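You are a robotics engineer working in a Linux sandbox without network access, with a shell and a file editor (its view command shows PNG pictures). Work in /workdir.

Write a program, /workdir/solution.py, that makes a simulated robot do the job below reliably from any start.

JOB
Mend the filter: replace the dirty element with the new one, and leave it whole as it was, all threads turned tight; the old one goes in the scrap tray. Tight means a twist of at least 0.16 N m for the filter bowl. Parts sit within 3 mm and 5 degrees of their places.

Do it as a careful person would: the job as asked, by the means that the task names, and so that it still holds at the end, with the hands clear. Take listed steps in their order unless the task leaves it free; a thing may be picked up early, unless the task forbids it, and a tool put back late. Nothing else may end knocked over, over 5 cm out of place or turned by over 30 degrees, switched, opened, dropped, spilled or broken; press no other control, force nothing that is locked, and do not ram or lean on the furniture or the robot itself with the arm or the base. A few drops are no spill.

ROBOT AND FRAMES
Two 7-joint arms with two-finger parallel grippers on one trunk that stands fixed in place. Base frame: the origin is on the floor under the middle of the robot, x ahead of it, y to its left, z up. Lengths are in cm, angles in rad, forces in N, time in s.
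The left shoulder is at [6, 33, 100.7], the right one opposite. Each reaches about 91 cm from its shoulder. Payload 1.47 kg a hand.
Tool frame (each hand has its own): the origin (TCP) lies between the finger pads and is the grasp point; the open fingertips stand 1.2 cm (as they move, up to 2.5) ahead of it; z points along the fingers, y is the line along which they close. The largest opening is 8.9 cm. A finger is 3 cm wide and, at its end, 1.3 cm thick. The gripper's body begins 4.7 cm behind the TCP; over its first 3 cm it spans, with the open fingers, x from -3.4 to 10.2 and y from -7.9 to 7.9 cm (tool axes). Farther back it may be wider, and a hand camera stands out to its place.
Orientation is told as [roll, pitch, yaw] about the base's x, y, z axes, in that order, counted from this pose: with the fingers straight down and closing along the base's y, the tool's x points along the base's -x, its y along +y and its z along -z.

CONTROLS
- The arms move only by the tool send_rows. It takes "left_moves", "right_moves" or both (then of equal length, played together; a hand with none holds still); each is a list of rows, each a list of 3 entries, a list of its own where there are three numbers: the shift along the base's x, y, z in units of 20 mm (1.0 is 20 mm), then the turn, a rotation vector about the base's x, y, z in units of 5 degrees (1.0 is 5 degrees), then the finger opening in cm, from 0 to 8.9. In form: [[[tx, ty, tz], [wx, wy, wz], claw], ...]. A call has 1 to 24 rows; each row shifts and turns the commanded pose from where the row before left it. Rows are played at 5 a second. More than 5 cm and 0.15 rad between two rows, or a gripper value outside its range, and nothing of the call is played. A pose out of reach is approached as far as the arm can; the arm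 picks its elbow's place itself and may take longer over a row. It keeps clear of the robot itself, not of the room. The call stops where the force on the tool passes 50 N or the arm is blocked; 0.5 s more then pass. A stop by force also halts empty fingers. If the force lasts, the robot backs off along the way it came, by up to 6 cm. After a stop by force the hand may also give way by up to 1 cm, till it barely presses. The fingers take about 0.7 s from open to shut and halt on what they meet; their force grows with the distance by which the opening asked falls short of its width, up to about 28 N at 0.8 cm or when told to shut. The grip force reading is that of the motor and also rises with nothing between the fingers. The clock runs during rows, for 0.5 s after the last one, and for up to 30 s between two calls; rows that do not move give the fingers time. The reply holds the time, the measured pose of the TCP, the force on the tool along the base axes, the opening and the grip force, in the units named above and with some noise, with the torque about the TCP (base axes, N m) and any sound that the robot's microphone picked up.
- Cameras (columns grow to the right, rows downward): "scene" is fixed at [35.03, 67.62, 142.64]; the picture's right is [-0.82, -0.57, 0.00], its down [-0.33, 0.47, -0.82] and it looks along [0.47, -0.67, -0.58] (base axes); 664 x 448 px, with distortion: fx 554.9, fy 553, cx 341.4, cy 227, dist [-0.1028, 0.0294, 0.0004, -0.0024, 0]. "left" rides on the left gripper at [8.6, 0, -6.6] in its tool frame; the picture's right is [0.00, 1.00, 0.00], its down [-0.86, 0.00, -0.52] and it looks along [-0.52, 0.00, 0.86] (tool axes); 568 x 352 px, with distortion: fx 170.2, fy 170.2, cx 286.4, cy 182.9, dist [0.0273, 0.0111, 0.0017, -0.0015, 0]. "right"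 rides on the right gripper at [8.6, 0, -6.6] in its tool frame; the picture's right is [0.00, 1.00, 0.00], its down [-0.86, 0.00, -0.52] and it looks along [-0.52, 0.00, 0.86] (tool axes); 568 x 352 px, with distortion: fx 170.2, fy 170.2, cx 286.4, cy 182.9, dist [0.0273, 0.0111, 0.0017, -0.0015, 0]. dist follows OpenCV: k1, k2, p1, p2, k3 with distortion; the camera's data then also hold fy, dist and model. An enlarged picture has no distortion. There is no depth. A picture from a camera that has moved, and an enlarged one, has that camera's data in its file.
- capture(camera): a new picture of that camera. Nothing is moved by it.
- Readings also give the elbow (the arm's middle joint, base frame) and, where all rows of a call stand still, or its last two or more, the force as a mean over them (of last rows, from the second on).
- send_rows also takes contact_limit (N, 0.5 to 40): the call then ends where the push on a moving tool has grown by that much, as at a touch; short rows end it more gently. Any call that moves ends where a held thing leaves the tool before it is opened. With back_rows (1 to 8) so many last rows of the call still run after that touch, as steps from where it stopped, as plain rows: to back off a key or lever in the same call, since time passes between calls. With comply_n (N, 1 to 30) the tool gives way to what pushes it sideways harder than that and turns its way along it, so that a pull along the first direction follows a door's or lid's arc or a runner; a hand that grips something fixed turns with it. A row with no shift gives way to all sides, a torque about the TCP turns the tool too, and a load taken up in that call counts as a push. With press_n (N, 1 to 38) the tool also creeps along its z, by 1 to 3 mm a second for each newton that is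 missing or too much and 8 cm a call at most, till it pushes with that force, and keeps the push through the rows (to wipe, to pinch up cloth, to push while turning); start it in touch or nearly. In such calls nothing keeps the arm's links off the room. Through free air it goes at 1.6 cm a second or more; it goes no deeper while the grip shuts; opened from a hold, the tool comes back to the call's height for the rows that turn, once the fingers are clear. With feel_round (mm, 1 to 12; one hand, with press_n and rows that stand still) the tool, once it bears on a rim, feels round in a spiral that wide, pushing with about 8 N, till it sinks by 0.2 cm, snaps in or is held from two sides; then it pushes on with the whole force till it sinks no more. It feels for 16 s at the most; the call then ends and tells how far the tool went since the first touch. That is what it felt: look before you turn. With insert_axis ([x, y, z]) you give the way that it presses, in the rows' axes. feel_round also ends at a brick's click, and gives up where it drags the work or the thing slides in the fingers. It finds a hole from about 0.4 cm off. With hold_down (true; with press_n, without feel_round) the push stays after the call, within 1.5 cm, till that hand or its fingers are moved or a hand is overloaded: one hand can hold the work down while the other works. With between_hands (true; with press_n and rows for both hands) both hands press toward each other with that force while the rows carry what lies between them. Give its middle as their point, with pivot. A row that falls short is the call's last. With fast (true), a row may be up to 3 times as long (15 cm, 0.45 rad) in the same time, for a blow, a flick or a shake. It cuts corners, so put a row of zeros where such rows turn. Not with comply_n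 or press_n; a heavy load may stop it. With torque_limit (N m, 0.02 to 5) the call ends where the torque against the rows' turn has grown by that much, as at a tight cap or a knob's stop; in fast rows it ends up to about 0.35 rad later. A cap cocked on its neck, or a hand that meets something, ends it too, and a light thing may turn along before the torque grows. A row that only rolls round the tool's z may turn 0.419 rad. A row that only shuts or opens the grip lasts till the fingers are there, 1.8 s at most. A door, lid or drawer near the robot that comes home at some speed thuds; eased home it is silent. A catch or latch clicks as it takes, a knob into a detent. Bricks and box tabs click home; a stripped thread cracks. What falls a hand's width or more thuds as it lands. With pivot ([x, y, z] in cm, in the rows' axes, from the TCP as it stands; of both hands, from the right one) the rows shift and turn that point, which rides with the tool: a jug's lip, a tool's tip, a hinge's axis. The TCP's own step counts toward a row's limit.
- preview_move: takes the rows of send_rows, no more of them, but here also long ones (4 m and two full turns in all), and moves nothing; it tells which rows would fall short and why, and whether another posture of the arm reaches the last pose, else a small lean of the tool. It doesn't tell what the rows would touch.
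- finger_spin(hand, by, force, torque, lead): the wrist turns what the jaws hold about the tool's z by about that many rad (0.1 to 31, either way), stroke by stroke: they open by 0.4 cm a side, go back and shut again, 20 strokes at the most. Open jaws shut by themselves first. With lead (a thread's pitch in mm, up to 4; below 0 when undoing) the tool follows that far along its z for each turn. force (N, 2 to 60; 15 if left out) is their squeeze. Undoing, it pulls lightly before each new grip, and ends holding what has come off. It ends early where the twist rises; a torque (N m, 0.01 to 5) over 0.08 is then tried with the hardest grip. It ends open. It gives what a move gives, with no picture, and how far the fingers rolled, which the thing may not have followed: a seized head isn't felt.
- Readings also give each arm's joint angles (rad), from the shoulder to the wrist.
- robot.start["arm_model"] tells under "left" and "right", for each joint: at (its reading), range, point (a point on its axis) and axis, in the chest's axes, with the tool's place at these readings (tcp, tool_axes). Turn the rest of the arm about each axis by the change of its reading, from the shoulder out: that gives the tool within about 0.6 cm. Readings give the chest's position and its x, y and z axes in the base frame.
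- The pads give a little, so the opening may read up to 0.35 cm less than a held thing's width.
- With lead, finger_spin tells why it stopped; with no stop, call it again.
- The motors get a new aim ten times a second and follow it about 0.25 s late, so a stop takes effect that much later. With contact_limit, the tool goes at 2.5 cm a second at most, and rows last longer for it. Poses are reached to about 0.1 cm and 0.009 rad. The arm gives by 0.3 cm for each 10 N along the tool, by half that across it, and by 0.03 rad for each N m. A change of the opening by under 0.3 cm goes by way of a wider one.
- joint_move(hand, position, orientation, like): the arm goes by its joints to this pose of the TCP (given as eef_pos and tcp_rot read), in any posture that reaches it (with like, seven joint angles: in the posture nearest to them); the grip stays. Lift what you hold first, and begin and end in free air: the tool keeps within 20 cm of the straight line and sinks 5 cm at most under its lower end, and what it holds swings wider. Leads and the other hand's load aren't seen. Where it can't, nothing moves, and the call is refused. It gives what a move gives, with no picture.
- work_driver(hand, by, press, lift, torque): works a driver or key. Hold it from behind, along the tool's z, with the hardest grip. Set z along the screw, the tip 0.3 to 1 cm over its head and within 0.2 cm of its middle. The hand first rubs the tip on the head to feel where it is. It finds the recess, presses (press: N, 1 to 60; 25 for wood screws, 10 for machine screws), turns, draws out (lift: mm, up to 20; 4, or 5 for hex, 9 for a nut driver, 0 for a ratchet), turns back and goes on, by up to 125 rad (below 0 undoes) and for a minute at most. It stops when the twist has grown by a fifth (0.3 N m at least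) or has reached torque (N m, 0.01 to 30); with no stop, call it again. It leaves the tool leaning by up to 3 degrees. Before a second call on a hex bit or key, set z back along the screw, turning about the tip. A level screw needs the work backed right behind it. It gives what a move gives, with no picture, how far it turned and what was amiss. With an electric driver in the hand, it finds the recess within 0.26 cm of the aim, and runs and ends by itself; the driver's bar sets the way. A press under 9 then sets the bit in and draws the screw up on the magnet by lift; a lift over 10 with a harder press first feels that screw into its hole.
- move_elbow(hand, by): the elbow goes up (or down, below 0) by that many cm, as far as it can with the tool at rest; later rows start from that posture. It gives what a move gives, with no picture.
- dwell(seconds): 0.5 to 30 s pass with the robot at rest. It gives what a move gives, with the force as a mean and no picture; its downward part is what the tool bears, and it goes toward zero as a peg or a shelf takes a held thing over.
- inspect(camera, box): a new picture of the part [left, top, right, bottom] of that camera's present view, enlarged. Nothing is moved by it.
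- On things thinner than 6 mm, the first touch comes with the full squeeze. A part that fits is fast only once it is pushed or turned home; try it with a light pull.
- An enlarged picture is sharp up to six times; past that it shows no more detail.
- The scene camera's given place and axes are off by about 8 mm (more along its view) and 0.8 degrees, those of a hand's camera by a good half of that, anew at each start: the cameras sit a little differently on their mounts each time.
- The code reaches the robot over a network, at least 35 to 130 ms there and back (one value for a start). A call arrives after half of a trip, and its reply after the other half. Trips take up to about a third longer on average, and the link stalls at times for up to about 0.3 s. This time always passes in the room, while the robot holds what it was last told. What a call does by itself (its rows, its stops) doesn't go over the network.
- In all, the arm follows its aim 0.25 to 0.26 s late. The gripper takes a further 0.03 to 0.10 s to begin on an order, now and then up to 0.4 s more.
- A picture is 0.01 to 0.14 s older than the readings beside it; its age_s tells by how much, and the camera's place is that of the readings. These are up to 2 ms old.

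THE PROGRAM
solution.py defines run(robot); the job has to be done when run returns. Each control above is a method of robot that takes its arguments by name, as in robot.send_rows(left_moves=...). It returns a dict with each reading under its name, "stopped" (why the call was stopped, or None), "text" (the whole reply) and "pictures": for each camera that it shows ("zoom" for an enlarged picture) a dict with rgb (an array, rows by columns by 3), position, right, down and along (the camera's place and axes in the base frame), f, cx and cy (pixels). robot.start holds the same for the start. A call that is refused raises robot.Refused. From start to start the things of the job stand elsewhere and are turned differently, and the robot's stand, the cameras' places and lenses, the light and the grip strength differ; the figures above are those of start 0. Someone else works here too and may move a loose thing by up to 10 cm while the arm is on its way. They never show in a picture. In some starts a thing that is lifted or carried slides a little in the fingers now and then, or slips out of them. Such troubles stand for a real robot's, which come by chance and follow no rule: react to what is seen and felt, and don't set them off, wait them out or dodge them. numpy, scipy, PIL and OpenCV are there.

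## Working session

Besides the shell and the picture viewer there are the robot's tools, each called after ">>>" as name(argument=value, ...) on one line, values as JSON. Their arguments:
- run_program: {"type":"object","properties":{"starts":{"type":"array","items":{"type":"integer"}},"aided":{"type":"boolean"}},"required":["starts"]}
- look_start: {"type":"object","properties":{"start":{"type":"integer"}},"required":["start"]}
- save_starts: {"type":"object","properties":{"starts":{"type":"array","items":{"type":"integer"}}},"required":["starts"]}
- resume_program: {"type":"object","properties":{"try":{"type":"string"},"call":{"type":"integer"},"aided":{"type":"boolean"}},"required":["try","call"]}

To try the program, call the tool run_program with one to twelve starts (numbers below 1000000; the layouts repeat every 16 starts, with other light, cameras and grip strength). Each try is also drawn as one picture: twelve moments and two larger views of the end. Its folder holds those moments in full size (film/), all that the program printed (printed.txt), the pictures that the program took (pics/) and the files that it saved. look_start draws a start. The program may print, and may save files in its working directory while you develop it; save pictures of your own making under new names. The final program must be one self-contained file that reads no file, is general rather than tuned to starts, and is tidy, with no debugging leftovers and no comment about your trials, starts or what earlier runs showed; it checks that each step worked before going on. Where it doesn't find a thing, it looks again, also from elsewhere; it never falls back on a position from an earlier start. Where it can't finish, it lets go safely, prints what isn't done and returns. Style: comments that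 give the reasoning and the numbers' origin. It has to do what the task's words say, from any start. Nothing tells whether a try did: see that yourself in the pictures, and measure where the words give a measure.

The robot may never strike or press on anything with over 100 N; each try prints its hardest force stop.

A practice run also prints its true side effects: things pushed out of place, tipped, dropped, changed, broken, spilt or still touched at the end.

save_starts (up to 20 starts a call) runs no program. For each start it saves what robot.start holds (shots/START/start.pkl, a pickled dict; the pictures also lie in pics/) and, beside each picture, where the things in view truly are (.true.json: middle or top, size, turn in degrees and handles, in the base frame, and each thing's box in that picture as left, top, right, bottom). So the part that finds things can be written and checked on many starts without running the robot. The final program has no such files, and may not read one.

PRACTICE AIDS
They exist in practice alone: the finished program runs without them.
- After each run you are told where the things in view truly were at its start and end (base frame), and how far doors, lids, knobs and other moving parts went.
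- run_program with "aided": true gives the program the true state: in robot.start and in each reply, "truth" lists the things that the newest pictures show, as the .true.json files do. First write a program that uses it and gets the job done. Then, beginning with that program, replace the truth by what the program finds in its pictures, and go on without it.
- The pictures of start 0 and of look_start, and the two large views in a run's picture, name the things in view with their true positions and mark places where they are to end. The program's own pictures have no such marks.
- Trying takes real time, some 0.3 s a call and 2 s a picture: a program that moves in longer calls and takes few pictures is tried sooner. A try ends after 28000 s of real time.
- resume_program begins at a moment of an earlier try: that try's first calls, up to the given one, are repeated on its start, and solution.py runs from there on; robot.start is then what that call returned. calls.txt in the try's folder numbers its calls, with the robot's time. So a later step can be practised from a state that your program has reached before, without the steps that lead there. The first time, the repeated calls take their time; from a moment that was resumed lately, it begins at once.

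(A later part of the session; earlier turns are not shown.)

```bash
cd /workdir && cat src/c_vision.py
```

```text
# ---------------------------------------------------------------------------
# Seeing
# ---------------------------------------------------------------------------

def finger_boxes(opening):
    """The fingers and their links as (low, high) corners in the tool frame."""
    # The tips swing forward as they shut, from 1.2 to 2.5 cm ahead of the TCP.
    tip = 2.5 - 1.3 * (opening / 8.9) ** 2
    gap = opening / 2
    one = np.array([[(-1.5, gap, -2.5), (1.5, gap + 1.3, tip)],
                    [(-1.8, gap + 0.3, -7.0), (1.8, gap + 3.3, -1.2)]])
    return np.concatenate([one, one * (1, -1, 1)])


class View:
    """A hand camera's picture, with the camera's place corrected by the hand's calibration."""

    def __init__(self, picture, hand):
        self.picture, self.hand = picture, hand
        self.tool, self.opening = hand.tool, hand.width
        self.told = Frame(np.array(picture["position"], float),
                          np.array([picture[k] for k in ("right", "down", "along")], float).T)
        self.layers = {}

    @property
    def camera(self):
        return self.told @ self.hand.mount

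    def project(self, points):
        """Column and row of each point."""
        pic, camera = self.picture, self.camera
        local = (points - camera.origin) @ camera.axes
        depth = np.maximum(local[..., 2], 1e-3)
        x, y = np.clip(local[..., 0] / depth, -3, 3), np.clip(local[..., 1] / depth, -3, 3)
        if "dist" in pic:
            k1, k2, p1, p2, k3 = pic["dist"]
            r2 = x * x + y * y
            gain = 1 + r2 * (k1 + r2 * (k2 + r2 * k3))
            x, y = (x * gain + 2 * p1 * x * y + p2 * (r2 + 2 * x * x),
                    y * gain + 2 * p2 * x * y + p1 * (r2 + 2 * y * y))
        return pic["f"] * x + pic["cx"], pic.get("fy", pic["f"]) * y + pic["cy"]

    def pixel(self, point):
        """The size of a pixel at that point."""
        return max(dot(point - self.camera.origin, self.camera.z), 1.0) / self.picture["f"]

    def layer(self, colour):
        """How much each pixel has of the colour, as ratios, which the light hardly changes."""
        if colour not in self.layers:
            smooth = cv2.GaussianBlur(self.picture["rgb"].astype(np.float32), (0, 0), 0.7)
            r, g, b = smooth.transpose(2, 0, 1)
            # The added 15 and 30 keep the grain of dark pixels down.
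            if colour == "black":
                self.layers[colour] = -np.log((r + g + b) / 3 + 15)
            elif colour == "red":
                self.layers[colour] = (r - (g + b) / 2) / (r + (g + b) / 2 + 30)
            else:
                self.layers[colour] = (b - r) / (b + r + 30)
        return self.layers[colour]

    def sample(self, image, points):
        column, row = self.project(points)
        return ndimage.map_coordinates(image, [row, column], order=1, cval=np.nan)

    def sees(self, points):
        """Which points are in the picture and not behind the gripper."""
        column, row = self.project(points)
        rows, columns = self.picture["rgb"].shape[:2]
        seen = (column > 2) & (column < columns - 3) & (row > 2) & (row < rows - 3)
        eye = self.tool.inverse().place(self.camera.origin)
        ray = self.tool.inverse().place(points) - eye + 1e-9
        for low, high in [*finger_boxes(self.opening), ((-3.4, -8, -12), (3.4, 8, -4.7))]:
            a, b = (low - eye) / ray, (high - eye) / ray
            enter, leave = np.minimum(a, b).max(-1), np.maximum(a, b).min(-1)
            seen &= (enter > leave) | (enter > 1) | (leave < 0)
        return seen


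def outline(shape, foot, axis, eye, count):
    """Points on the edges of a part's bands as seen from the eye, for one pose or many.

    Also gives, for each, the direction across the edge into the band, and whether it shows.
    """
    foot, axis = foot[..., None, :], axis[..., None, :]
    above = dot(eye - foot, axis)
    aside = eye - foot - above[..., None] * axis + 1e-6
    toward = unit(aside)
    across = np.cross(axis, toward)
    # The wall shows as far round as the line of sight grazes it; end on, it does not show.
    graze = np.arccos(np.minimum(1, shape.radius / norm(aside)))
    wall = graze > 0.4
    spread = np.linspace(-1, 1, count)
    points, normals, shown = [], [], []
    for rim in shape.rims:
        # Of an end that faces the eye the far half is an edge; of other rims the near half.
        face = rim.outer & ((above - rim.height) * rim.side < 0)
        angle = np.where(face, math.pi + spread * (math.pi - graze), spread * graze * 0.85)
        radial = np.cos(angle)[..., None] * toward + np.sin(angle)[..., None] * across
        point = foot + rim.height * axis + rim.radius * radial
        normal = unit(np.cross(np.cross(axis, radial), point - eye))
        points.append(point)
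        normals.append(normal * np.sign(dot(normal, rim.side * axis - rim.outer * radial))[..., None])
        shown.append(np.broadcast_to(face | wall, angle.shape))
    flanks = np.repeat([-1, 1], count // 8)
    share = np.tile(np.linspace(0, 1, count // 8 + 2)[1:-1], 2)[:, None]
    for low, high in (shape.rims[:2], shape.rims[2:]):
        angle = graze * flanks
        radial = np.cos(angle)[..., None] * toward + np.sin(angle)[..., None] * across
        height = low.height + share * (high.height - low.height)
        points.append(foot + height * axis + max(low.radius, high.radius) * radial)
        normals.append(-radial)
        shown.append(np.broadcast_to(wall, angle.shape))
    return np.concatenate(points, -2), np.concatenate(normals, -2), np.concatenate(shown, -1)


def contrast(view, shape, feet, axes, offset):
    """For many poses, how well the picture steps into the part's colour along their outline."""
    layer, scores = view.layer(shape.colour), []
    for first in range(0, len(feet), 4000):
        batch = slice(first, first + 4000)
        points, normals, shown = outline(shape, feet[batch], axes[batch], view.camera.origin, 9)
        step = view.sample(layer, points + offset * normals) - view.sample(layer, points - offset * normals)
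        step = np.nan_to_num(np.tanh(step / EDGE[shape.colour])) * shown
        # A lone ring, seen end on, is weaker evidence than a whole outline.
        scores.append(step.sum(-1) / np.maximum(shown.sum(-1), 18))
    return np.concatenate(scores)


def edges(view, shape, pose, reach):
    """Search across the outline for the picture's edges.

    Gives the outline's points in sight, their normals, and how far along these an edge lies
    (nan where there is none).
    """
    points, normals, shown = outline(shape, pose.origin, pose.z, view.camera.origin, 32)
    shown = shown & view.sees(points)
    points, normals = points[shown], normals[shown]
    step = view.pixel(middle(shape, pose)) / 2
    steps = around(max(reach, 3 * step) + 4 * step, step)
    profile = view.sample(view.layer(shape.colour), points[:, None] + steps[:, None] * normals[:, None])
    rise = np.nan_to_num(profile[:, 8:] - profile[:, :-8]) / EDGE[shape.colour]
    steps = steps[4:-4]
    # Take the nearest strong rise, and place it by its centre of weight.
    peak = np.argmax(np.tanh(rise / 3) * np.exp(-0.5 * (steps / steps[-1]) ** 2), axis=1)
    near = np.abs(np.arange(len(steps)) - peak[:, None]) <= 4
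    strength = (rise * near).max(1, initial=0)
    weight = np.maximum(rise - 0.5 * strength[:, None], 0) * near + 1e-9
    shift = (weight * steps).sum(1) / weight.sum(1)
    return points, normals, np.where(strength > 0.5, shift, np.nan)


def middle(shape, pose):
    return pose.origin + pose.z * shape.length / 2


def play(shift, turn=(0, 0, 0), axes=np.eye(3)):
    """How far a pose may be off: likely shifts along and turns about the axes, as six twists."""
    return np.diag([*shift, *turn]) @ np.kron(np.eye(2), axes.T)


def fit(views, shape, pose, free, calibrate=False):
    """Move a part's pose, within its play, until its outline lies on the edges in the views.

    With calibrate, the camera's place on the hand is fitted too. Gives the pose and the share
    of the outline that lies on an edge.
    """
    hand = views[0].hand
    # A hand camera is off by about 0.5 cm and 0.008 rad.
    loose = play((0.5,) * 3, (0.008,) * 3) * calibrate
    # Unknowns, each in units of its likely size: 6 of the part, 6 of the camera, and 1 for
    # blur, which makes all bands look wider or narrower (by some 0.03 cm).
    total = np.zeros(13)
    for reach in (0.4, 0.25, 0.15, 0.1, 0.1):
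        slopes, shifts = [], []
        for view in views:
            points, normals, shift = edges(view, shape, pose, reach)
            eye, axes = view.camera
            by_part = np.hstack([normals, np.cross(points - middle(shape, pose), normals)])
            by_camera = -np.hstack([normals @ axes, np.cross(points - eye, normals) @ axes])
            slopes.append(np.hstack([by_part @ free.T, by_camera @ loose, np.full((len(shift), 1), 0.03)]))
            shifts.append(shift)
        slopes, shifts = np.concatenate(slopes), np.concatenate(shifts)
        found = ~np.isnan(shifts)
        slopes, shifts = slopes[found], shifts[found]
        change = np.zeros(13)
        total[12] = 0
        for _ in range(5):
            # Stray edges count for little. Neighbours err alike, so each counts as 0.15 cm off.
            weight = 1 / (1 + ((shifts - slopes @ change) / (reach / 3)) ** 2) / 0.15 ** 2
            change = np.linalg.solve(slopes.T @ (slopes * weight[:, None]) + np.eye(13),
                                     slopes.T @ (weight * shifts) - total)
        total += change
        twist, correction = change[:6] @ free, change[6:12] @ loose
        pose = pose.turned(twist[3:], middle(shape, pose)).shifted(twist[:3])
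        hand.mount = hand.mount @ Frame(correction[:3], rotation(correction[3:]))
    close = np.abs(shifts - slopes @ change) < max(0.06, views[0].pixel(middle(shape, pose)))
    return pose, close.sum() / max(len(found), 40)


def align(view, shape, pose, free):
    """The pose within the play whose outline has the most contrast: a start for fit."""
    # Steps of 0.15 cm, and turns that move the part's ends by as much.
    sizes = norm(free[:, :3]) + norm(free[:, 3:]) * shape.length / 2 + 1e-6
    twists = grid(*[around(1.3 * size, 0.15) / size for size in sizes]) @ free
    axes = Rotation.from_rotvec(twists[:, 3:]).apply(pose.z)
    feet = middle(shape, pose) + twists[:, :3] - axes * shape.length / 2
    best = np.argmax(contrast(view, shape, feet, axes, 0.15))
    return pose.moved_to(feet[best], axes[best])


def candidates(view, shape, feet, axes, count):
    """The best few of these poses, no two of them near each other."""
    middles = feet + axes * shape.length / 2
    seen = view.sees(middles)
    feet, axes, middles = feet[seen], axes[seen], middles[seen]
    if not len(feet):
        return
    scores = contrast(view, shape, feet, axes, 0.3)
    for _ in range(count):
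        best = np.argmax(scores)
        if scores[best] < 0.25:
            return
        yield upright(feet[best]).moved_to(feet[best], axes[best])
        scores[apart(middles, middles[best]) < shape.radius] = 0


def turned_to_fin(view, pose):
    """The standing bowl's pose, turned the shorter way so that its x runs along the fin on its top.

    From above, the fin's long edges are the strongest straight lines on the cap.
    """
    top = pose.origin + UP * (BOWL.length - 0.4)
    if unit(view.camera.origin - top)[2] < 0.6:
        return pose
    angles = np.radians(np.arange(0, 180, 0.5))[:, None, None]
    points = top + around(1.6, 0.1)[:, None] * level(angles) + around(1.3, 0.05)[:, None, None] * level(angles + TURN / 4)
    steps = np.diff(view.sample(view.layer("black"), points).mean(2), axis=1)
    along = angles.ravel()[np.argmax(np.nan_to_num(steps ** 2).sum(1))]
    return pose.turned(UP * wrap(along - pose.yaw, math.pi))


def red_patch(view):
    """The largest red patch, filled out to its hull: the tray with its label and contents."""
    red = (view.layer("red") > 0.25).astype(np.uint8)
    contours, _ = cv2.findContours(red, cv2.RETR_EXTERNAL, cv2.CHAIN_APPROX_SIMPLE)
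    # A finger may cut the tray in two, so all pieces of some size count.
    least = max([60] + [cv2.contourArea(c) / 8 for c in contours])
    pieces = [c for c in contours if cv2.contourArea(c) >= least]
    patch = np.zeros(red.shape, np.float32)
    if pieces:
        cv2.fillConvexPoly(patch, cv2.convexHull(np.concatenate(pieces)), 1.0)
    return patch


def tray_in(views, benches):
    """The tray's pose, or None. Of several heights of the bench, the one that fits best is taken.

    A spot belongs to the tray if in all views both the bench there and the rim over it fall
    into the red patch. At the right height these spots make a rectangle of the tray's size.
    """
    patches = [red_patch(view) for view in views]
    spots = views[0].tool.origin * (1, 1, 0) + grid(around(40, 0.4), around(56, 0.4), [0])
    best, least = None, 1.5
    for bench in benches:
        inside = spots
        for (view, patch), z in itertools.product(zip(views, patches), (bench + TRAY_RIM, bench)):
            # The walls slope a little, so the floor is smaller than the rim.
            widened = patch if z > bench else ndimage.maximum_filter(patch, 5)
            inside = inside[view.sample(widened, inside + z * UP) > 0.5]
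        if len(inside) < 100:
            continue
        centre, size, degrees = cv2.minAreaRect(inside[:, :2].astype(np.float32))
        misfit = norm(np.sort(size)[::-1] - TRAY_SIZE)
        if misfit < least:
            yaw = math.radians(degrees + (90 if size[0] < size[1] else 0))
            best, least = upright(at_height(centre, bench), yaw), misfit
    return best
```

```bash
cd /workdir && cat src/d_hand.py src/e_bench.py
```

```text
# ---------------------------------------------------------------------------
# Moving
# ---------------------------------------------------------------------------

OPEN = 8.9
FINGERS_DOWN = np.diag([-1.0, 1.0, -1.0])
# From the arm model: the wrist joint lies 24.7 cm behind the TCP and 7.6 cm off the tool's
# axis, and at most 64.9 cm from the shoulder; 0.4 cm of that is kept in reserve.
WRIST_BACK, WRIST_ASIDE, ARM_LENGTH = 24.7, 7.6, 64.5
# A hand's twist is its yaw counted from the arm's heading. The last joint ends near twists of
# 0 and a full turn, where the camera is on the robot's side.
LEAST_TWIST = 0.4

Load = namedtuple("Load", "shape pose")     # what a hand holds, in its tool frame


def hand_points(*openings):
    """Points all through the hand in its tool frame: fingers, body, camera and wrist."""
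    boxes = [((-3.4, -6.0, -8.0), (3.4, 6.0, -4.7)),
             ((3.4, -5.0, -8.0), (10.2, 5.0, -4.7)),
             ((-4.5, -4.5, -28.0), (4.5, 4.5, -10.0))]
    points = [fill(low, high, 2.5) for low, high in boxes]
    points += [fill(low, high, 1.5) for opening in openings for low, high in finger_boxes(opening)]
    return np.concatenate(points)


def part_box(shape, pose):
    r = shape.radius
    return Box(pose, np.array([-r, -r, 0]), np.array([r, r, shape.length]))


def part_points(shape, pose):
    """Points round the part's wall."""
    angle, height = grid(np.arange(12) * TURN / 12, np.linspace(0, shape.length, 5)).T
    return pose.place(shape.radius * level(angle) + height[:, None] * UP)


class Hand:
    """One arm with its gripper and camera."""

    def __init__(self, robot, side):
        self.robot, self.side = robot, side
        self.shoulder = np.add(robot.start["arm_model"][side]["point"][0], robot.start["chest position"])
        self.mount = upright(np.zeros(3))   # the camera's true place, in the frame that is told
        self.opening, self.load = OPEN, None
        # Of the two twists that have the camera looking away from the robot, the one at which
        # an elbow that stands out to the side leaves the last joint more travel.
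        self.plain = LEAST_TWIST if side == "left" else TURN - LEAST_TWIST
        self.read(robot.start)
        self.aim = self.tool                # the commanded pose, from which rows count

    def read(self, reply):
        value = {name: np.array(reply[f"{self.side}_{name}"], float)
                 for name in ("eef_pos", "tcp_rot", "grip_width", "torque")}
        turn = Rotation.from_euler("xyz", value["tcp_rot"]).as_matrix()
        self.tool = Frame(value["eef_pos"], turn @ FINGERS_DOWN)
        self.width, self.torque = float(value["grip_width"]), value["torque"]

    # Poses

    def heading(self, point):
        return bearing(point - self.shoulder)

    def pose(self, point, twist, lean=0.0):
        """The fingers down, or leaning so far that they point away from the shoulder."""
        heading = self.heading(point)
        flat = Frame(point, rotation(UP * (heading + twist)) @ FINGERS_DOWN)
        return flat.turned(lean * np.cross(-UP, level(heading)))

    def twist(self, tool=None):
        tool = tool or self.aim
        flat = tool.turned(swing(tool.z, -UP))
        return (bearing(-flat.axes[:, 0]) - self.heading(tool.origin)) % TURN

    def rest_pose(self, twist):
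        """Ahead of its own shoulder, out of the other arm's way."""
        return self.pose(self.shoulder + (36, 0, 5), twist)

    def overreach(self, tool):
        wrist = tool.origin - WRIST_BACK * tool.z - self.shoulder
        aside = norm(np.cross(wrist, tool.z))
        return math.hypot(dot(wrist, tool.z), aside - WRIST_ASIDE) - ARM_LENGTH

    def reaches(self, tool):
        # A sideways lean takes up some of the last joint's travel.
        sideways = abs(np.cross(tool.z, level(self.heading(tool.origin)))[2])
        least = LEAST_TWIST - 0.1 + 0.6 * sideways
        return self.overreach(tool) < 0 and least < self.twist(tool) < TURN - least

    def within_reach(self, tool):
        """The pose, leaned as far as the reach asks about the foot of what is held."""
        pivot = tool.place(self.load.pose.origin) if self.load else tool.origin
        hinge = unit(np.cross(tool.z, tool.origin - self.shoulder))
        for _ in range(4):
            tool = tool.turned(hinge * np.clip(self.overreach(tool) / WRIST_BACK, 0, 0.25), pivot)
        return tool

    def way(self, start, goal, step):
        """Poses along a straight line, with the wrist turning the way that its travel allows."""
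        twists = np.array([self.twist(start), self.twist(goal)])
        leans = np.array([swing(-UP, start.z), swing(-UP, goal.z)])
        turn = abs(twists[1] - twists[0]) + norm(leans[1] - leans[0])
        count = max(1, math.ceil(norm(goal.origin - start.origin) / step), math.ceil(turn / 0.14))
        poses = []
        for share in np.arange(1, count + 1) / count:
            mix = np.array([1 - share, share])
            flat = self.pose(mix @ [start.origin, goal.origin], mix @ twists)
            poses.append(self.within_reach(flat.turned(mix @ leans)))
        return poses

    # Moves

    def unfold(self):
        """Go to rest with the elbow up, the posture that leaves the joints the most travel."""
        rest = self.rest_pose(self.plain)
        angles = Rotation.from_matrix(rest.axes @ FINGERS_DOWN).as_euler("xyz")
        self.read(self.robot.joint_move(hand=self.side, position=rest.origin.tolist(), orientation=angles.tolist(),
                                        like=[0, -0.3, 0, 2, 0, 1.4, LEAST_TWIST - math.pi]))
        self.aim = rest

    def play(self, poses, most_turn=0.145, **options):
        """Go through the poses, a row each; True if a stop that the options ask for ended that."""
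        rows = []
        for pose in poses:
            shift = pose.origin - self.aim.origin
            turn = Rotation.from_matrix(pose.axes @ self.aim.axes.T).as_rotvec()
            count = max(1, math.ceil(norm(shift) / 4.8), math.ceil(norm(turn) / most_turn))
            rows += count * [[(shift / 2 / count).tolist(), (np.degrees(turn) / 5 / count).tolist(), self.opening]]
            self.aim = pose
        for first in range(0, len(rows), 24):
            reply = self.robot.send_rows(**{f"{self.side}_moves": rows[first:first + 24]}, **options)
            self.read(reply)
            if reply["stopped"]:
                break
        miss = self.aim.inverse() @ self.tool
        short = norm(miss.origin) > 1.5 or Rotation.from_matrix(miss.axes).magnitude() > 0.08
        ended = reply["stopped"] or "press_n" in options
        # Friction in the joints leaves the tool up to 0.3 cm off; more means that the aim has changed.
        if ended or short or norm(miss.origin) > 0.5:
            self.aim = self.tool
        if self.load and not self.holds():
            raise Upset(f"the {self.load.shape.name} has left the fingers")
        if (ended and not options) or (short and not ended):
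            raise Upset(f"the {self.side} hand did not get where it was sent")
        return bool(reply["stopped"])

    def move(self, goal):
        """Through free air: at 20 cm/s, or 12 cm/s with a load."""
        if norm(goal.origin - self.aim.origin) + norm((goal.axes - self.aim.axes).ravel()) > 0.005:
            self.play(self.way(self.aim, goal, 2.4 if self.load else 4.0))

    def probe(self, rise, limit=4, step=0.5):
        """Straight up or down, until the push grows by the limit; True if it did."""
        return self.play(self.way(self.aim, self.aim.shifted(UP * rise), step), contact_limit=limit)

    def creep_to(self, goal):
        """Go to the pose, and take out what the joints' friction leaves of the way."""
        self.move(goal)
        for _ in range(3):
            error = goal.origin - self.tool.origin
            if norm(error * (1, 1, 0.4)) < 0.1:
                break
            self.play([self.aim.shifted(error)] * 3)

    def roll(self, angle, rise=0.0, step=0.28, **options):
        """Turn about the vertical through the TCP; True if it was stopped."""
        count = math.ceil(abs(angle) / step)
        shares = np.arange(1, count + 1) / count
        return self.play([self.aim.turned(UP * angle * s).shifted(UP * rise * s) for s in shares], 0.4, **options)

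    def set_fingers(self, opening):
        self.opening, self.load = opening, None
        self.play([self.aim] * 3)

    def grip(self, shape):
        """Shut the fingers; True if they hold something of the part's width."""
        self.set_fingers(0.0)
        # The pads give by up to 0.35 cm.
        return -0.6 < self.width - 2 * shape.radius < 0.4

    def holds(self):
        return self.width > 2 * self.load.shape.radius - 1

    def take_on(self, shape, pose):
        """Note the part as held; the fingers have centred it between them as they shut."""
        held = self.tool.inverse() @ pose
        self.load = Load(shape, held.shifted((0, -middle(shape, held)[1], 0)))

    def twist_felt(self):
        """The twist on the tool about the vertical; one reading is off by about 0.03 N m."""
        readings = []
        for _ in range(4):
            self.read(self.robot.dwell(seconds=0.5))
            readings.append(self.torque[2])
        return np.mean(readings)

    # Pictures

    def look(self):
        # The arm swings on for a moment after a move, and a picture is older than its pose.
        self.read(self.robot.dwell(seconds=0.5))
        return View(self.robot.capture(camera=self.side)["pictures"][self.side], self)

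    def enlarge(self, wide, shape, pose):
        """An enlarged picture of the part of the wide one that has the pose in it, or None."""
        centre = middle(shape, pose)
        if not wide.sees(centre):
            return None
        points = part_points(shape, pose)
        spots = np.array(wide.project(points + 1.5 * unit(points - centre)))
        low = np.maximum(spots.min(1), 0).astype(int).tolist()
        high = np.minimum(spots.max(1) + 1, wide.picture["rgb"].shape[1::-1]).astype(int).tolist()
        return View(self.robot.inspect(camera=self.side, box=low + high)["pictures"]["zoom"], self)


# ---------------------------------------------------------------------------
# What stands where, and which ways are free
# ---------------------------------------------------------------------------

# Where a part is to go: the point under it; from how high to feel the way down; how far short of
# the point it may touch and yet rest safely; the most lean of the hand; how deep the part sinks
# into its seat, if that is one; and its yaw, if that matters. A part that seems up to 2.5 cm
# short has slid in the fingers, as anything that could lie under it is over 3 cm high.
Goal = namedtuple("Goal", "point hover slack lean entry yaw", defaults=(2.5, 1.15, 0.0, None))


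def stands(pose):
    return pose.z[2] > 0.7


def same_place(shape, a, b, within):
    return apart(middle(shape, a), middle(shape, b)) < within and dot(a.z, b.z) > 0.97


class Bench:
    """What has been seen of the bench and the things on it."""

    def __init__(self, tray):
        self.tray = tray
        self.height = tray.origin[2]
        self.machine = None     # its frame, once the filter and the motor are found
        self.spots = None       # points of the bench round the filter ...
        self.room = None        # ... and how far each is from anything that is not bare bench
        self.parts = {}         # the last known pose of each part

    def map(self, views):
        """Place the machine by the bowl on it and the motor behind it, and note the bare bench."""
        foot = self.parts[BOWL].origin - BOWL_SEAT * UP
        self.height = foot[2]
        self.tray = tray_in(views, [self.height]) or self.tray
        side = around(24, 1.0)
        self.spots = foot + grid(side, side, [0])
        bare, blue = np.zeros((2, len(self.spots)), bool)
        for view in views:
            seen = view.sees(self.spots)
            colours = np.array([view.sample(view.layer(c), self.spots) for c in ("bright blue", "red", "black")]).T
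            # Most of what is seen is bench; shadows may halve its brightness.
            bare |= seen & np.all(np.abs(colours - np.median(colours[seen], 0)) < (0.1, 0.1, 0.7), 1)
            blue |= view.sample(view.layer("bright blue"), self.spots + MOTOR[2] * UP) > 0.35
        self.room = ndimage.distance_transform_edt(bare.reshape(len(side), -1)).ravel()
        # The floor is blue too, but lies farther from the filter than the motor.
        blue &= apart(self.spots, foot) < 17.5
        labels, count = ndimage.label(blue.reshape(len(side), -1))
        if not count:
            raise Failed("the pump was not found")
        motor = self.spots[labels.ravel() == np.argmax(np.bincount(labels[labels > 0]))].mean(0)
        self.machine = upright(foot, bearing(motor - foot) - bearing(MOTOR))

    def seat(self, shape):
        """Where the part's foot is when it is home on the filter."""
        return self.machine.origin + UP * (BOWL_SEAT if shape is BOWL else BOSS_TOP)

    def on_filter(self, pose):
        return self.machine is not None and stands(pose) and apart(pose.origin, self.machine.origin) < 1.0

    def in_tray(self, point):
        return np.all(np.abs(self.tray.inverse().place(point)[:2]) < TRAY_SIZE / 2 - 1.0)

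    def floor(self, point):
        return self.height + TRAY_FLOOR * self.in_tray(point)

    def resting(self, shape, pose):
        """How a part would rest that is about in this pose, and the play that this leaves."""
        centre = middle(shape, pose)
        if self.on_filter(pose):
            return pose.moved_to(self.seat(shape), UP), play((0.1, 0.1, 0.6), (0.02, 0.02, 0))
        if self.machine is None:
            # Only the bowl is sought so early, and the heights are still rough.
            return pose, play((1, 1, 1.5))
        if stands(pose):
            return pose.moved_to(at_height(centre, self.floor(centre)), UP), play((1, 1, 0.15))
        axis = unit(pose.z * (1, 1, 0))
        foot = at_height(centre, self.floor(centre) + shape.radius) - axis * shape.length / 2
        return pose.moved_to(foot, axis), play((0.7, 0.7, 0.25), (0, 0, 0.2))

    def guesses(self, view, shape):
        """Where the part may be in the picture, the likeliest places first."""
        if shape in self.parts:
            yield self.parts[shape]
        below = at_height(view.tool.origin, self.height)
        if self.machine is None:
            feet = below + grid(around(30, 0.5), around(40, 0.5), [BOWL_SEAT])
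            yield from candidates(view, shape, feet, np.broadcast_to(UP, feet.shape), 4)
            return
        feet = self.vacant(shape, below + grid(around(28, 0.4), around(32, 0.4), [0]))
        yield from candidates(view, shape, feet, np.broadcast_to(UP, feet.shape), 3)
        if not any(self.on_filter(pose) for other, pose in self.parts.items()
                   if other is not shape and shape is not BOWL):
            yield upright(self.seat(shape))
        # An element is the same from both ends.
        axes = level(np.arange(0, TURN if shape is BOWL else math.pi, TURN / 24))
        middles = self.vacant(shape, below + grid(around(21, 0.6), around(21, 0.6), [shape.radius]))
        feet = middles[:, None] - axes * shape.length / 2
        yield from candidates(view, shape, feet.reshape(-1, 3), np.tile(axes, (len(middles), 1)), 4)

    def vacant(self, shape, points):
        """Those of the points where nothing else stands."""
        return points[distance(points + UP, self.obstacles(shape)) > 0.3]

    def obstacles(self, but=None):
        boxes = [part_box(shape, pose) for shape, pose in self.parts.items() if shape is not but]
        if self.machine is not None:
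            boxes += [Box(self.machine, low, high) for low, high in MACHINE]
        x, y = TRAY_SIZE / 2
        for low, high in (((-x, y - 0.8), (x, y)), ((-x, -y), (x, 0.8 - y)),
                          ((x - 0.8, -y), (x, y)), ((-x, -y), (0.8 - x, y))):
            boxes.append(Box(self.tray, np.array([*low, 0]), np.array([*high, TRAY_RIM])))
        return boxes

    def clearance(self, tools, points, but=None):
        """For each pose of the tool, how near these points of it come to anything."""
        placed = np.array([tool.place(points) for tool in tools])
        # The bench's height is well known, so a small gap over it is as good as a wide one.
        over_bench = 4 * (placed[..., 2] - self.height)
        return np.minimum(distance(placed, self.obstacles(but)), over_bench).min(1)

    def free_spot(self, shape):
        """A goal on the bare bench, near the filter and the robot, with room for the hand."""
        room = np.minimum(self.room, distance(self.spots + 0.4 * UP, self.obstacles(shape)))
        room = np.minimum(room, apart(self.spots, self.tray.origin) - norm(TRAY_SIZE) / 2)
        for other, pose in self.parts.items():
            if other is not shape:
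                room = np.minimum(room, apart(self.spots, middle(other, pose)) - 5)
        # Beyond 7 cm more room is no gain.
        score = np.minimum(room, 7) - 0.2 * apart(self.spots, self.machine.origin) - 0.1 * norm(self.spots[:, :2])
        if room[np.argmax(score)] < shape.radius + 1:
            raise Failed("there is no free spot on the bench")
        # Feel the way down from over an element's height, in case one has been moved there.
        return Goal(self.spots[np.argmax(score)], NEW.length + 1.0)

    def in_scrap(self):
        return Goal(self.tray.origin + UP * TRAY_FLOOR, TRAY_RIM + 1.5)

    def note_taken(self, point):
        """Something unseen stands there."""
        self.room = np.minimum(self.room, apart(self.spots, point) - 5)

    def costs(self, hand, tools, shape):
        """How awkward each pose is for gripping or letting go of the part; inf if it is unfit."""
        cost = np.full(len(tools), np.inf)
        fit_for = [k for k, tool in enumerate(tools) if hand.reaches(tool)]
        if fit_for:
            points = hand_points(opening_for(shape), 2 * shape.radius)
            # The bowl has to be turned to its yaw, so leave the wrist travel both ways.
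            liked = math.pi if shape is BOWL else hand.twist()
            for k, gap in zip(fit_for, self.clearance([tools[k] for k in fit_for], points, shape)):
                if gap > 0.3:
                    cost[k] = (2 * norm(swing(-UP, tools[k].z)) + 3 * max(0, 1 - gap / 1.8) ** 2
                               + 0.1 * max(0, hand.overreach(tools[k]) + 3)
                               + 0.03 * abs(hand.twist(tools[k]) - liked))
        return cost

    def best_put(self, hand, load, goal):
        """The cost and the tool's pose of the best way to set the load down at the goal."""
        tool = set_down(Frame(goal.point, FINGERS_DOWN), load, goal.point)
        pose = tool @ load.pose
        if norm(swing(-UP, tool.z)) > goal.lean or (goal.entry and not stands(pose)):
            return np.inf, None
        yaws = wrap(np.arange(24) * TURN / 24)
        tools = [tool.turned(UP * ((goal.yaw or 0) + yaw - pose.yaw), goal.point) for yaw in yaws]
        cost = self.costs(hand, tools, load.shape)
        if goal.yaw is not None:
            # Half a turn round, the bowl's fin lies just the same.
            cost += 3 * np.abs(wrap(yaws, math.pi)) + 0.3 * np.abs(yaws)
        if not stands(pose):
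            # A lying part is best stood up from the robot's side, so its top should point there.
            cost += [1 + dot((tool @ load.pose).z, level(hand.heading(goal.point))) for tool in tools]
        return cost.min(), tools[np.argmin(cost)]

    def best_grasp(self, hand, shape, goal):
        """The cost and the tool's pose of the best grip with which the hand can reach the goal."""
        pose = self.parts[shape]
        poses = [pose]
        if not stands(pose) and shape is not BOWL:
            poses.append(pose.turned(UP * math.pi, middle(shape, pose)))
        best = np.inf, None, None
        for pose, pitch, hold in itertools.product(poses, PITCHES, shape.holds):
            tools = self.grasps(shape, pose, pitch, hold)
            if not tools:
                continue
            # A deep hold leaves the part room to slide.
            cost = self.costs(hand, tools, shape) + 0.6 * max(0, 4 - between_pads(tools[0], shape, pose))
            if cost.min() < best[0]:
                tool = tools[np.argmin(cost)]
                total = cost.min() + self.best_put(hand, Load(shape, tool.inverse() @ pose), goal)[0]
                if total < best[0]:
                    best = total, tool, pose
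        return best

    def grasps(self, shape, pose, pitch, hold):
        """Grips across the part's wall with the fingers closing level and pitched against its axis."""
        if stands(pose):
            closing, along = level(np.arange(24) * TURN / 24), UP
        else:
            closing, along = np.outer([1, -1], unit(np.cross(UP, pose.z))), pose.z
        tips = fill(*finger_boxes(2 * shape.radius)[0])
        tools = []
        for y in closing:
            z = rotation(y * pitch) @ -along
            tool = Frame(pose.origin + hold * pose.z, np.column_stack([np.cross(y, z), y, z]))
            if z[2] < -0.4:
                # Rise until the shut fingertips keep 0.4 cm over what the part rests on.
                short = self.floor(tool.origin) + 0.4 - tool.place(tips)[:, 2].min()
                tool = tool.shifted(UP * max(short, 0))
                # The gripper's body begins 4.7 cm behind the TCP.
                rear = tool.inverse().place(part_points(shape, pose))[:, 2].min()
                if rear > -4.6 and between_pads(tool, shape, pose) > 1.8:
                    tools.append(tool)
        return tools


# Angles between the fingers and a part's axis: none for a plain grip from above, small ones to
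# gain reach, about 1 to stand a lying part up, and a right angle just to carry it.
PITCHES = (0.0, 0.15, -0.15, 0.3, -0.3, 0.45, -0.45, 0.6, -0.6, 0.8, -0.8, 1.05, -1.05, 1.3, -1.3, 1.57, -1.57)


def opening_for(shape):
    return 2 * shape.radius + 2.2


def between_pads(tool, shape, pose):
    """How much of the part's length the pads would hold; they are 3 cm wide and about 4 long."""
    x, _, z = tool.inverse().place(pose.origin + np.arange(0.05, shape.length, 0.1)[:, None] * pose.z).T
    return 0.1 * np.sum((np.abs(x) < 1.5) & (z > -1.8) & (z < 2.3))


def set_down(tool, load, point):
    """The tool's pose, turned as little as needed, with which the load rests on the point."""
    shape = load.shape
    axis = (tool @ load.pose).z
    # A part that is held crosswise is laid down; any other is stood up.
    standing = -load.pose.z[2] > math.cos(1.2)
    tool = tool.turned(swing(axis, UP if standing else axis * (1, 1, 0)))
    centre = point + UP * (shape.length / 2 if standing else shape.radius)
    return tool.shifted(centre - middle(shape, tool @ load.pose))
```

```bash
cd /workdir && cat src/f_job.py
```

```text
# ---------------------------------------------------------------------------
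# The job
# ---------------------------------------------------------------------------

FOUND = 0.5         # the share of an outline that has to lie on edges
STROKE = 5.0        # of the wrist's 6.1 rad of travel
TIGHT = 0.25        # well over the 0.16 N m asked, and just under the 0.3 of the fully squeezed seal
TRIES = 8


class Job:
    def __init__(self, robot):
        self.robot = robot
        self.hands = [Hand(robot, "left"), Hand(robot, "right")]
        self.active = None      # the hand that is over the bench; the other is at rest
        self.bench = None
        self.home = None        # the bowl's pose as it was found

    # Getting about

    def travel(self, hand, goal):
        """Up, across and down, at the lowest height that keeps 1.5 cm from everything."""
        if self.active not in (None, hand):
            self.park()
        self.active = hand
        start = hand.aim

        def at(height):
            return [Frame(at_height(end.origin, height), end.axes) for end in (start, goal)]

        def gap(height):
            points, held = hand_points(hand.opening if not hand.load else hand.width), None
            if hand.load:
                points, held = np.concatenate([points, part_points(*hand.load)]), hand.load.shape
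            poses = [at(height)[0], *hand.way(*at(height), 2.0)]
            return min(1.5, self.bench.clearance(poses, points, held).min())

        height = max(start.origin[2], goal.origin[2])
        if self.bench and gap(height) < 1.5:
            height = max(height + np.arange(0, 20, 1.5), key=gap)
        for pose in (*at(height), goal):
            hand.move(pose)

    def park(self):
        """Take the working hand to rest, and undo the drift of its elbow."""
        hand = self.active
        self.travel(hand, hand.rest_pose(np.clip(hand.twist(), 1.2, TURN - 1.2)))
        hand.unfold()

    def nearest(self, point):
        return min(self.hands, key=lambda hand: norm(point - hand.shoulder))

    def lookouts(self):
        """Hands and their poses for a look over all that the arms reach, at shoulder height."""
        for twist, ahead in ((None, 51), (math.pi, 58)):
            for hand in self.hands:
                for inward in (13, 33, -8):
                    point = hand.shoulder + (ahead, -inward * np.sign(hand.shoulder[1]), 5)
                    yield hand, hand.pose(point, twist or hand.plain)

    def headroom(self, hand, tool, shape):
        """How far the open hand has to rise from a grip to be 1.5 cm over the part."""
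        top = part_points(shape, self.bench.parts[shape])[:, 2].max()
        return top + 1.5 - tool.place(hand_points(opening_for(shape)))[:, 2].min()

    # Finding things

    def spot(self, hand, shape, search=True):
        """Look for the part from where the hand is and note its pose; gives the view or None."""
        wide = hand.look()
        for guess in itertools.islice(self.bench.guesses(wide, shape), None if search else 1):
            guess, free = self.bench.resting(shape, guess)
            view = hand.enlarge(wide, shape, guess)
            if view:
                pose, share = fit([view], shape, align(view, shape, guess, free), free)
                if share > FOUND:
                    pose = self.bench.parts.get(shape, pose).moved_to(pose.origin, pose.z)
                    self.bench.parts[shape] = turned_to_fin(view, pose) if shape is BOWL and stands(pose) else pose
                    return view
        return None

    def find(self, hand, shape):
        """Look for the part: twice from here, as it may be moving, and then from elsewhere."""
        if self.spot(hand, shape) or self.spot(hand, shape):
            return
        places = []
        if shape in self.bench.parts:
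            above = at_height(middle(shape, self.bench.parts[shape]), self.bench.height + 20)
            places = [(hand, hand.pose(above, twist)) for twist in (hand.plain, math.pi)]
        for hand, pose in itertools.chain(places, self.lookouts()):
            self.travel(hand, pose)
            if self.spot(hand, shape):
                return
        raise Failed(f"the {shape.name} was not found")

    def calibrate(self, hand):
        """Fit the bowl's pose and the camera's place on the hand together.

        The bowl stands fast, so views from all sides tell the two apart; those with a lean
        do so for the height as well.
        """
        views, feet = [], []
        backward = hand.twist() > math.pi
        for twist, lean in ((LEAST_TWIST, 0.5), (1.7, 0.0), (math.pi, 0.5), (4.7, 0.0)):
            tool = hand.pose(middle(BOWL, self.bench.parts[BOWL]), TURN - twist if backward else twist, lean)
            # At 10 cm from its middle, the fingertips pass some 4 cm over the bowl.
            self.travel(hand, tool.shifted(-10 * tool.z))
            if view := self.spot(hand, BOWL):
                views.append(view)
                feet.append(self.bench.parts[BOWL].origin)
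        if len(views) < 3:
            raise Failed(f"the {hand.side} camera does not show the bowl from enough sides")
        # A first estimate: each view has the bowl off by the camera's shift, which turns with the hand.
        slopes = np.concatenate([np.hstack([np.eye(3), -view.told.axes]) for view in views])
        foot, shift = np.linalg.lstsq(slopes, np.concatenate(feet), rcond=None)[0].reshape(2, 3)
        hand.mount = upright(shift)
        pose = upright(foot, self.bench.parts[BOWL].yaw)
        self.bench.parts[BOWL], share = fit(views, BOWL, pose, play((1, 1, 1)), calibrate=True)
        if share < FOUND:
            raise Failed(f"the {hand.side} camera's views of the bowl do not agree")

    def survey(self):
        """Find the tray, the filter and the new element, and calibrate the cameras."""
        for hand in self.hands:
            hand.unfold()
        views, tray = [], None
        for hand, pose in self.lookouts():
            self.travel(hand, pose)
            views.append(hand.look())
            # Two views of the tray tell the bench's height to about 1.5 cm.
            if len(views) > 1 and (tray := tray_in(views[-2:], hand.shoulder[2] - np.arange(10, 45, 0.5))):
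                break
        if not tray:
            raise Failed("the scrap tray was not found")
        self.bench = Bench(tray)
        self.find(hand, BOWL)
        feet = []
        for hand in sorted(self.hands, key=lambda hand: hand is not self.active):
            self.calibrate(hand)
            feet.append(self.bench.parts[BOWL].origin)
        if norm(feet[0] - feet[1]) > 1.0:
            raise Failed("the two cameras do not agree on where the filter is")
        self.home = self.bench.parts[BOWL] = upright(np.mean(feet, 0), self.bench.parts[BOWL].yaw)
        self.bench.map(views)
        self.bench.parts[OLD] = upright(self.bench.seat(OLD))
        hand, pose = next(self.lookouts())
        self.travel(hand, pose)
        self.find(hand, NEW)

    # Picking up and setting down

    def take(self, hand, shape, tool, pose):
        """Grip the part with the tool's pose planned for it; False if it is no longer there."""
        grip = pose.inverse() @ tool
        rise = self.headroom(hand, tool, shape)
        self.travel(hand, tool.shifted(UP * rise))
        hand.set_fingers(opening_for(shape))
        self.bench.parts[shape] = pose
        self.find(hand, shape)
        seen = self.bench.parts[shape]
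        if not same_place(shape, seen, pose, 1.0):
            return False
        tool = pose.moved_to(seen.origin, seen.z) @ grip
        self.travel(hand, tool.shifted(UP * rise))
        # Someone may move it even now, so feel the way down and look again before shutting.
        there = (not hand.probe(-rise, limit=5) and self.spot(hand, shape, search=False)
                 and same_place(shape, self.bench.parts[shape], seen, 0.5))
        if not (there and hand.grip(shape)):
            hand.set_fingers(opening_for(shape))
            hand.probe(tool.origin[2] + rise - hand.aim.origin[2], limit=10)
            return False
        hand.take_on(shape, self.bench.parts[shape])
        # Nothing is forced: the part has to come away with a light pull.
        if hand.probe(2.0, limit=12):
            self.let_go(hand)
            raise Failed(f"the {shape.name} does not come away")
        return True

    def check_load(self, hand):
        """Measure how the part sits in the fingers, in which it may have slid."""
        shape, held = hand.load
        wide = hand.look()
        pose = hand.tool @ held
        view = hand.enlarge(wide, shape, pose)
        if view:
            # The pads keep it centred and square, and its weight draws it downward.
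            free = play((0.06, 0.06, 1.2), (0.005, 0.005, 0))
            pose, share = fit([view], shape, align(view, shape, pose, free), free)
            if share > FOUND:
                hand.load = Load(shape, hand.tool.inverse() @ pose)

    def put(self, hand, goal):
        """Set the load down by touch and let go; False if it does not get home and is still held."""
        shape = hand.load.shape
        tool = self.bench.best_put(hand, hand.load, goal)[1]
        if tool is None:
            return False
        self.travel(hand, tool.shifted(UP * goal.hover))
        self.check_load(hand)
        if self.bench.in_tray(goal.point) and not self.tray_still_there(hand):
            return self.put(hand, self.bench.in_scrap())
        tool = set_down(tool, hand.load, goal.point)
        # Pause 1.2 cm over the seat's edge, to allow for a part that slides on the way.
        pause = goal.entry + 1.2
        hand.move(tool.shifted(UP * goal.hover))
        touched = hand.probe(pause - goal.hover)
        if not touched:
            if goal.entry:
                hand.creep_to(tool.shifted(UP * pause))
            touched = hand.probe(-pause - 1.0, step=0.25)

        def short():
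            return hand.tool.origin[2] - set_down(hand.tool, hand.load, goal.point).origin[2]

        if touched and short() > goal.slack:
            self.check_load(hand)
        if touched and goal.slack < short() < goal.entry + 0.8:
            # It bears on the edge of its seat.
            hand.play([hand.aim] * 4, press_n=8, feel_round=5, insert_axis=[0, 0, -1])
        if touched and short() < goal.slack:
            self.let_go(hand)
            self.find(hand, shape)
            if self.bench.in_tray(goal.point):
                self.tray_still_there(self.active)
            return True
        hand.probe(tool.origin[2] + goal.hover - hand.aim.origin[2], limit=12)
        self.bench.note_taken(goal.point)
        return False

    def tray_still_there(self, hand):
        """Note where the tray is now; False if it has been moved."""
        before = self.bench.tray
        poses = (hand.pose(at_height(before.origin, self.bench.height + 22), twist, 0.2)
                 for twist in (hand.plain, math.pi))
        while not (tray := tray_in([hand.look()], [self.bench.height])):
            pose = next(poses, None)
            if pose is None:
                raise Failed("the scrap tray was not found")
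            self.travel(hand, pose)
            before = None
        self.bench.tray = tray
        return before is not None and apart(tray.origin, before.origin) < 1.5

    def let_go(self, hand):
        shape = hand.load.shape
        self.bench.parts[shape] = hand.tool @ hand.load.pose
        hand.set_fingers(opening_for(shape))
        hand.move(hand.aim.shifted(UP * self.headroom(hand, hand.aim, shape)))

    def carry(self, shape, where, arrived):
        """Bring the part to the goal that where() gives, until it is seen to have arrived."""
        for _ in range(TRIES):
            hand = self.active
            if not hand.load:
                if arrived(self.bench.parts[shape]):
                    return
                hand, tool, pose = self.plan(shape, where())
                if not self.take(hand, shape, tool, pose):
                    continue
            # Where this grip does not serve, set the part on the bench and take a fresh one.
            if not self.put(hand, where()):
                self.put(hand, self.bench.free_spot(shape))
        if self.active.load or not arrived(self.bench.parts[shape]):
            raise Failed(f"the {shape.name} could not be put in its place")

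    def plan(self, shape, goal):
        """The hand and grip to use: one that serves for the goal, or else for a spot on the way."""
        for goal in (goal, self.bench.free_spot(shape)):
            options = [(*self.bench.best_grasp(hand, shape, goal), hand) for hand in self.hands]
            cost, tool, pose, hand = min(options, key=lambda option: option[0] + 0.3 * (option[3] is not self.active))
            if cost < np.inf:
                return hand, tool, pose
        raise Failed(f"the {shape.name} lies where the fingers cannot get at it")

    def recover(self):
        """After an upset, rise clear, straighten the arm out, and look for a part that was lost."""
        hand, lost = self.active, None
        if hand.load and not hand.holds():
            lost = hand.load.shape
            self.bench.parts[lost], hand.load = hand.tool @ hand.load.pose, None
        elif hand.load and self.bench.on_filter(hand.tool @ hand.load.pose) and self.is_low(hand):
            self.let_go(hand)
        if not hand.load:
            hand.set_fingers(max(hand.opening, hand.width + 1))
        hand.probe(8.0, limit=12, step=1.0)
        if lost:
            hand.set_fingers(OPEN)
            self.find(hand, lost)
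        else:
            self.park()

    def is_low(self, hand):
        """Whether the load is down on the filter, where it may be fast."""
        return (hand.tool @ hand.load.pose).origin[2] < self.bench.seat(hand.load.shape)[2] + 1.0

    def persist(self, step):
        """Do the step, going on after each upset from the state that it left."""
        for _ in range(TRIES):
            try:
                return step()
            except Upset as upset:
                print(upset)
                self.recover()
        raise Failed("it was upset again and again")

    # The thread

    def grip_bowl(self, hand, twist):
        """Take a fresh grip on the bowl where it stands on the filter, squarely on its axis."""
        pose = hand.tool @ hand.load.pose if hand.load else self.bench.parts[BOWL]
        self.bench.parts[BOWL] = pose = pose.moved_to(at_height(self.home.origin, pose.origin[2]), UP)
        tool = hand.pose(pose.origin + UP * BOWL.holds[0], twist)
        if hand.load:
            hand.set_fingers(2 * BOWL.radius + 1.2)
            hand.roll(twist - hand.twist(), step=0.38)
        else:
            rise = self.headroom(hand, tool, BOWL)
            self.travel(hand, tool.shifted(UP * rise))
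            hand.set_fingers(opening_for(BOWL))
            if hand.probe(-rise, limit=5):
                raise Upset("the fingers do not get round the bowl")
        hand.creep_to(tool)
        if not hand.grip(BOWL):
            hand.set_fingers(opening_for(BOWL))
            raise Upset("the fingers do not hold the bowl")
        hand.take_on(BOWL, pose)

    def wind(self, hand, angle, **options):
        """Turn the bowl (above 0 undoes it), stroke by stroke; True if the twist stopped that."""
        way = np.sign(angle)
        while abs(angle) > 1e-3:
            travel = STROKE / 2 + way * (math.pi - hand.twist())
            if not hand.load or travel < min(abs(angle), 0.5):
                self.grip_bowl(hand, math.pi - way * STROKE / 2)
                travel = STROKE
            stroke = way * min(abs(angle), travel)
            if hand.roll(stroke, stroke / TURN * PITCH, **options):
                return True
            angle -= stroke
        return False

    def unscrew(self):
        """Undo the bowl until a light pull lifts it; ends with the bowl in the hand."""
        hand = self.nearest(self.home.origin)
        angle = THREAD_TURNS * TURN + 0.8
        for _ in range(4):
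            if self.wind(hand, angle, torque_limit=1.5):
                raise Failed("the bowl does not turn")
            height = hand.aim.origin[2]
            if not hand.probe(1.5, limit=10, step=0.3):
                return
            hand.move(Frame(at_height(hand.aim.origin, height), hand.aim.axes))
            angle = TURN
        raise Failed("the bowl does not come off its thread")

    def screw_on(self):
        """Screw the bowl down from the start of its thread; True if it ends tight and home."""
        hand = self.nearest(self.home.origin)
        # The seal is squeezed over the last 0.55 rad, by 0.5 N m a rad; then comes a hard stop.
        # So wind briskly only till short of that, and go on in ever smaller steps.
        self.wind(hand, 0.7 - THREAD_TURNS * TURN, torque_limit=0.25)
        twist, left = hand.twist_felt(), 1.5 * TURN
        while twist < TIGHT and left > 0:
            step = np.clip(1.3 * (TIGHT - twist) + 0.015, 0, 0.25)
            self.wind(hand, -step)
            twist, left = hand.twist_felt(), left - step
        self.let_go(hand)
        self.find(hand, BOWL)
        print(f"the bowl was turned down with {twist:.2f} N m")
        return twist >= TIGHT and self.is_home(BOWL, self.bench.parts[BOWL])

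    # The steps

    def is_home(self, shape, pose):
        return norm(pose.origin - self.bench.seat(shape)) < 0.3 and pose.z[2] > math.cos(math.radians(5))

    def take_bowl_off(self):
        if not self.active.load and self.bench.on_filter(self.bench.parts[BOWL]):
            self.unscrew()
        self.carry(BOWL, lambda: self.bench.free_spot(BOWL),
                   lambda pose: stands(pose) and not self.bench.on_filter(pose))

    def scrap_old_element(self):
        self.carry(OLD, self.bench.in_scrap, lambda pose: self.bench.in_tray(middle(OLD, pose)))

    def fit_new_element(self):
        entry = SPIGOT_TOP - BOSS_TOP
        goal = Goal(self.bench.seat(NEW), entry + 2.5, slack=entry / 2, lean=0.65, entry=entry)
        self.carry(NEW, lambda: goal, lambda pose: self.is_home(NEW, pose))

    def put_bowl_on(self):
        start = self.bench.seat(BOWL) + UP * THREAD_TURNS * PITCH
        entry = self.bench.seat(NEW)[2] - start[2]
        # The thread takes wherever it is begun, and the bowl is tight 0.04 rad short of whole
        # turns from there; so it is put on pointing nearly as it was found.
        goal = Goal(start, entry + NEW.length + 2.5, lean=0.65, entry=entry, yaw=self.home.yaw - 0.04)
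        for attempt in range(3):
            if attempt:
                self.unscrew()
            self.carry(BOWL, lambda: goal, self.bench.on_filter)
            if self.screw_on():
                return
        raise Failed("the bowl does not go tight on its thread")

    def withdraw(self):
        """Set down what is still held, and take the hands away."""
        hand = self.active
        if hand is None:
            return
        if hand.load:
            hand.probe(self.bench.height - hand.aim.origin[2])
            self.let_go(hand)
        self.park()


def run(robot):
    job = Job(robot)
    steps = [("find the parts", job.survey),
             ("take the bowl off", job.take_bowl_off),
             ("put the dirty element in the scrap tray", job.scrap_old_element),
             ("fit the new element", job.fit_new_element),
             ("screw the bowl on tight", job.put_bowl_on)]
    try:
        while steps:
            job.persist(steps[0][1])
            print("done:", steps.pop(0)[0])
    except (Failed, Upset, robot.Refused) as reason:
        print(f"stopped, as {reason}. Not done: {'; '.join(name for name, _ in steps)}")
    try:
        job.withdraw()
    except (Upset, robot.Refused) as reason:
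        print(f"the hands are not clear, as {reason}")
```

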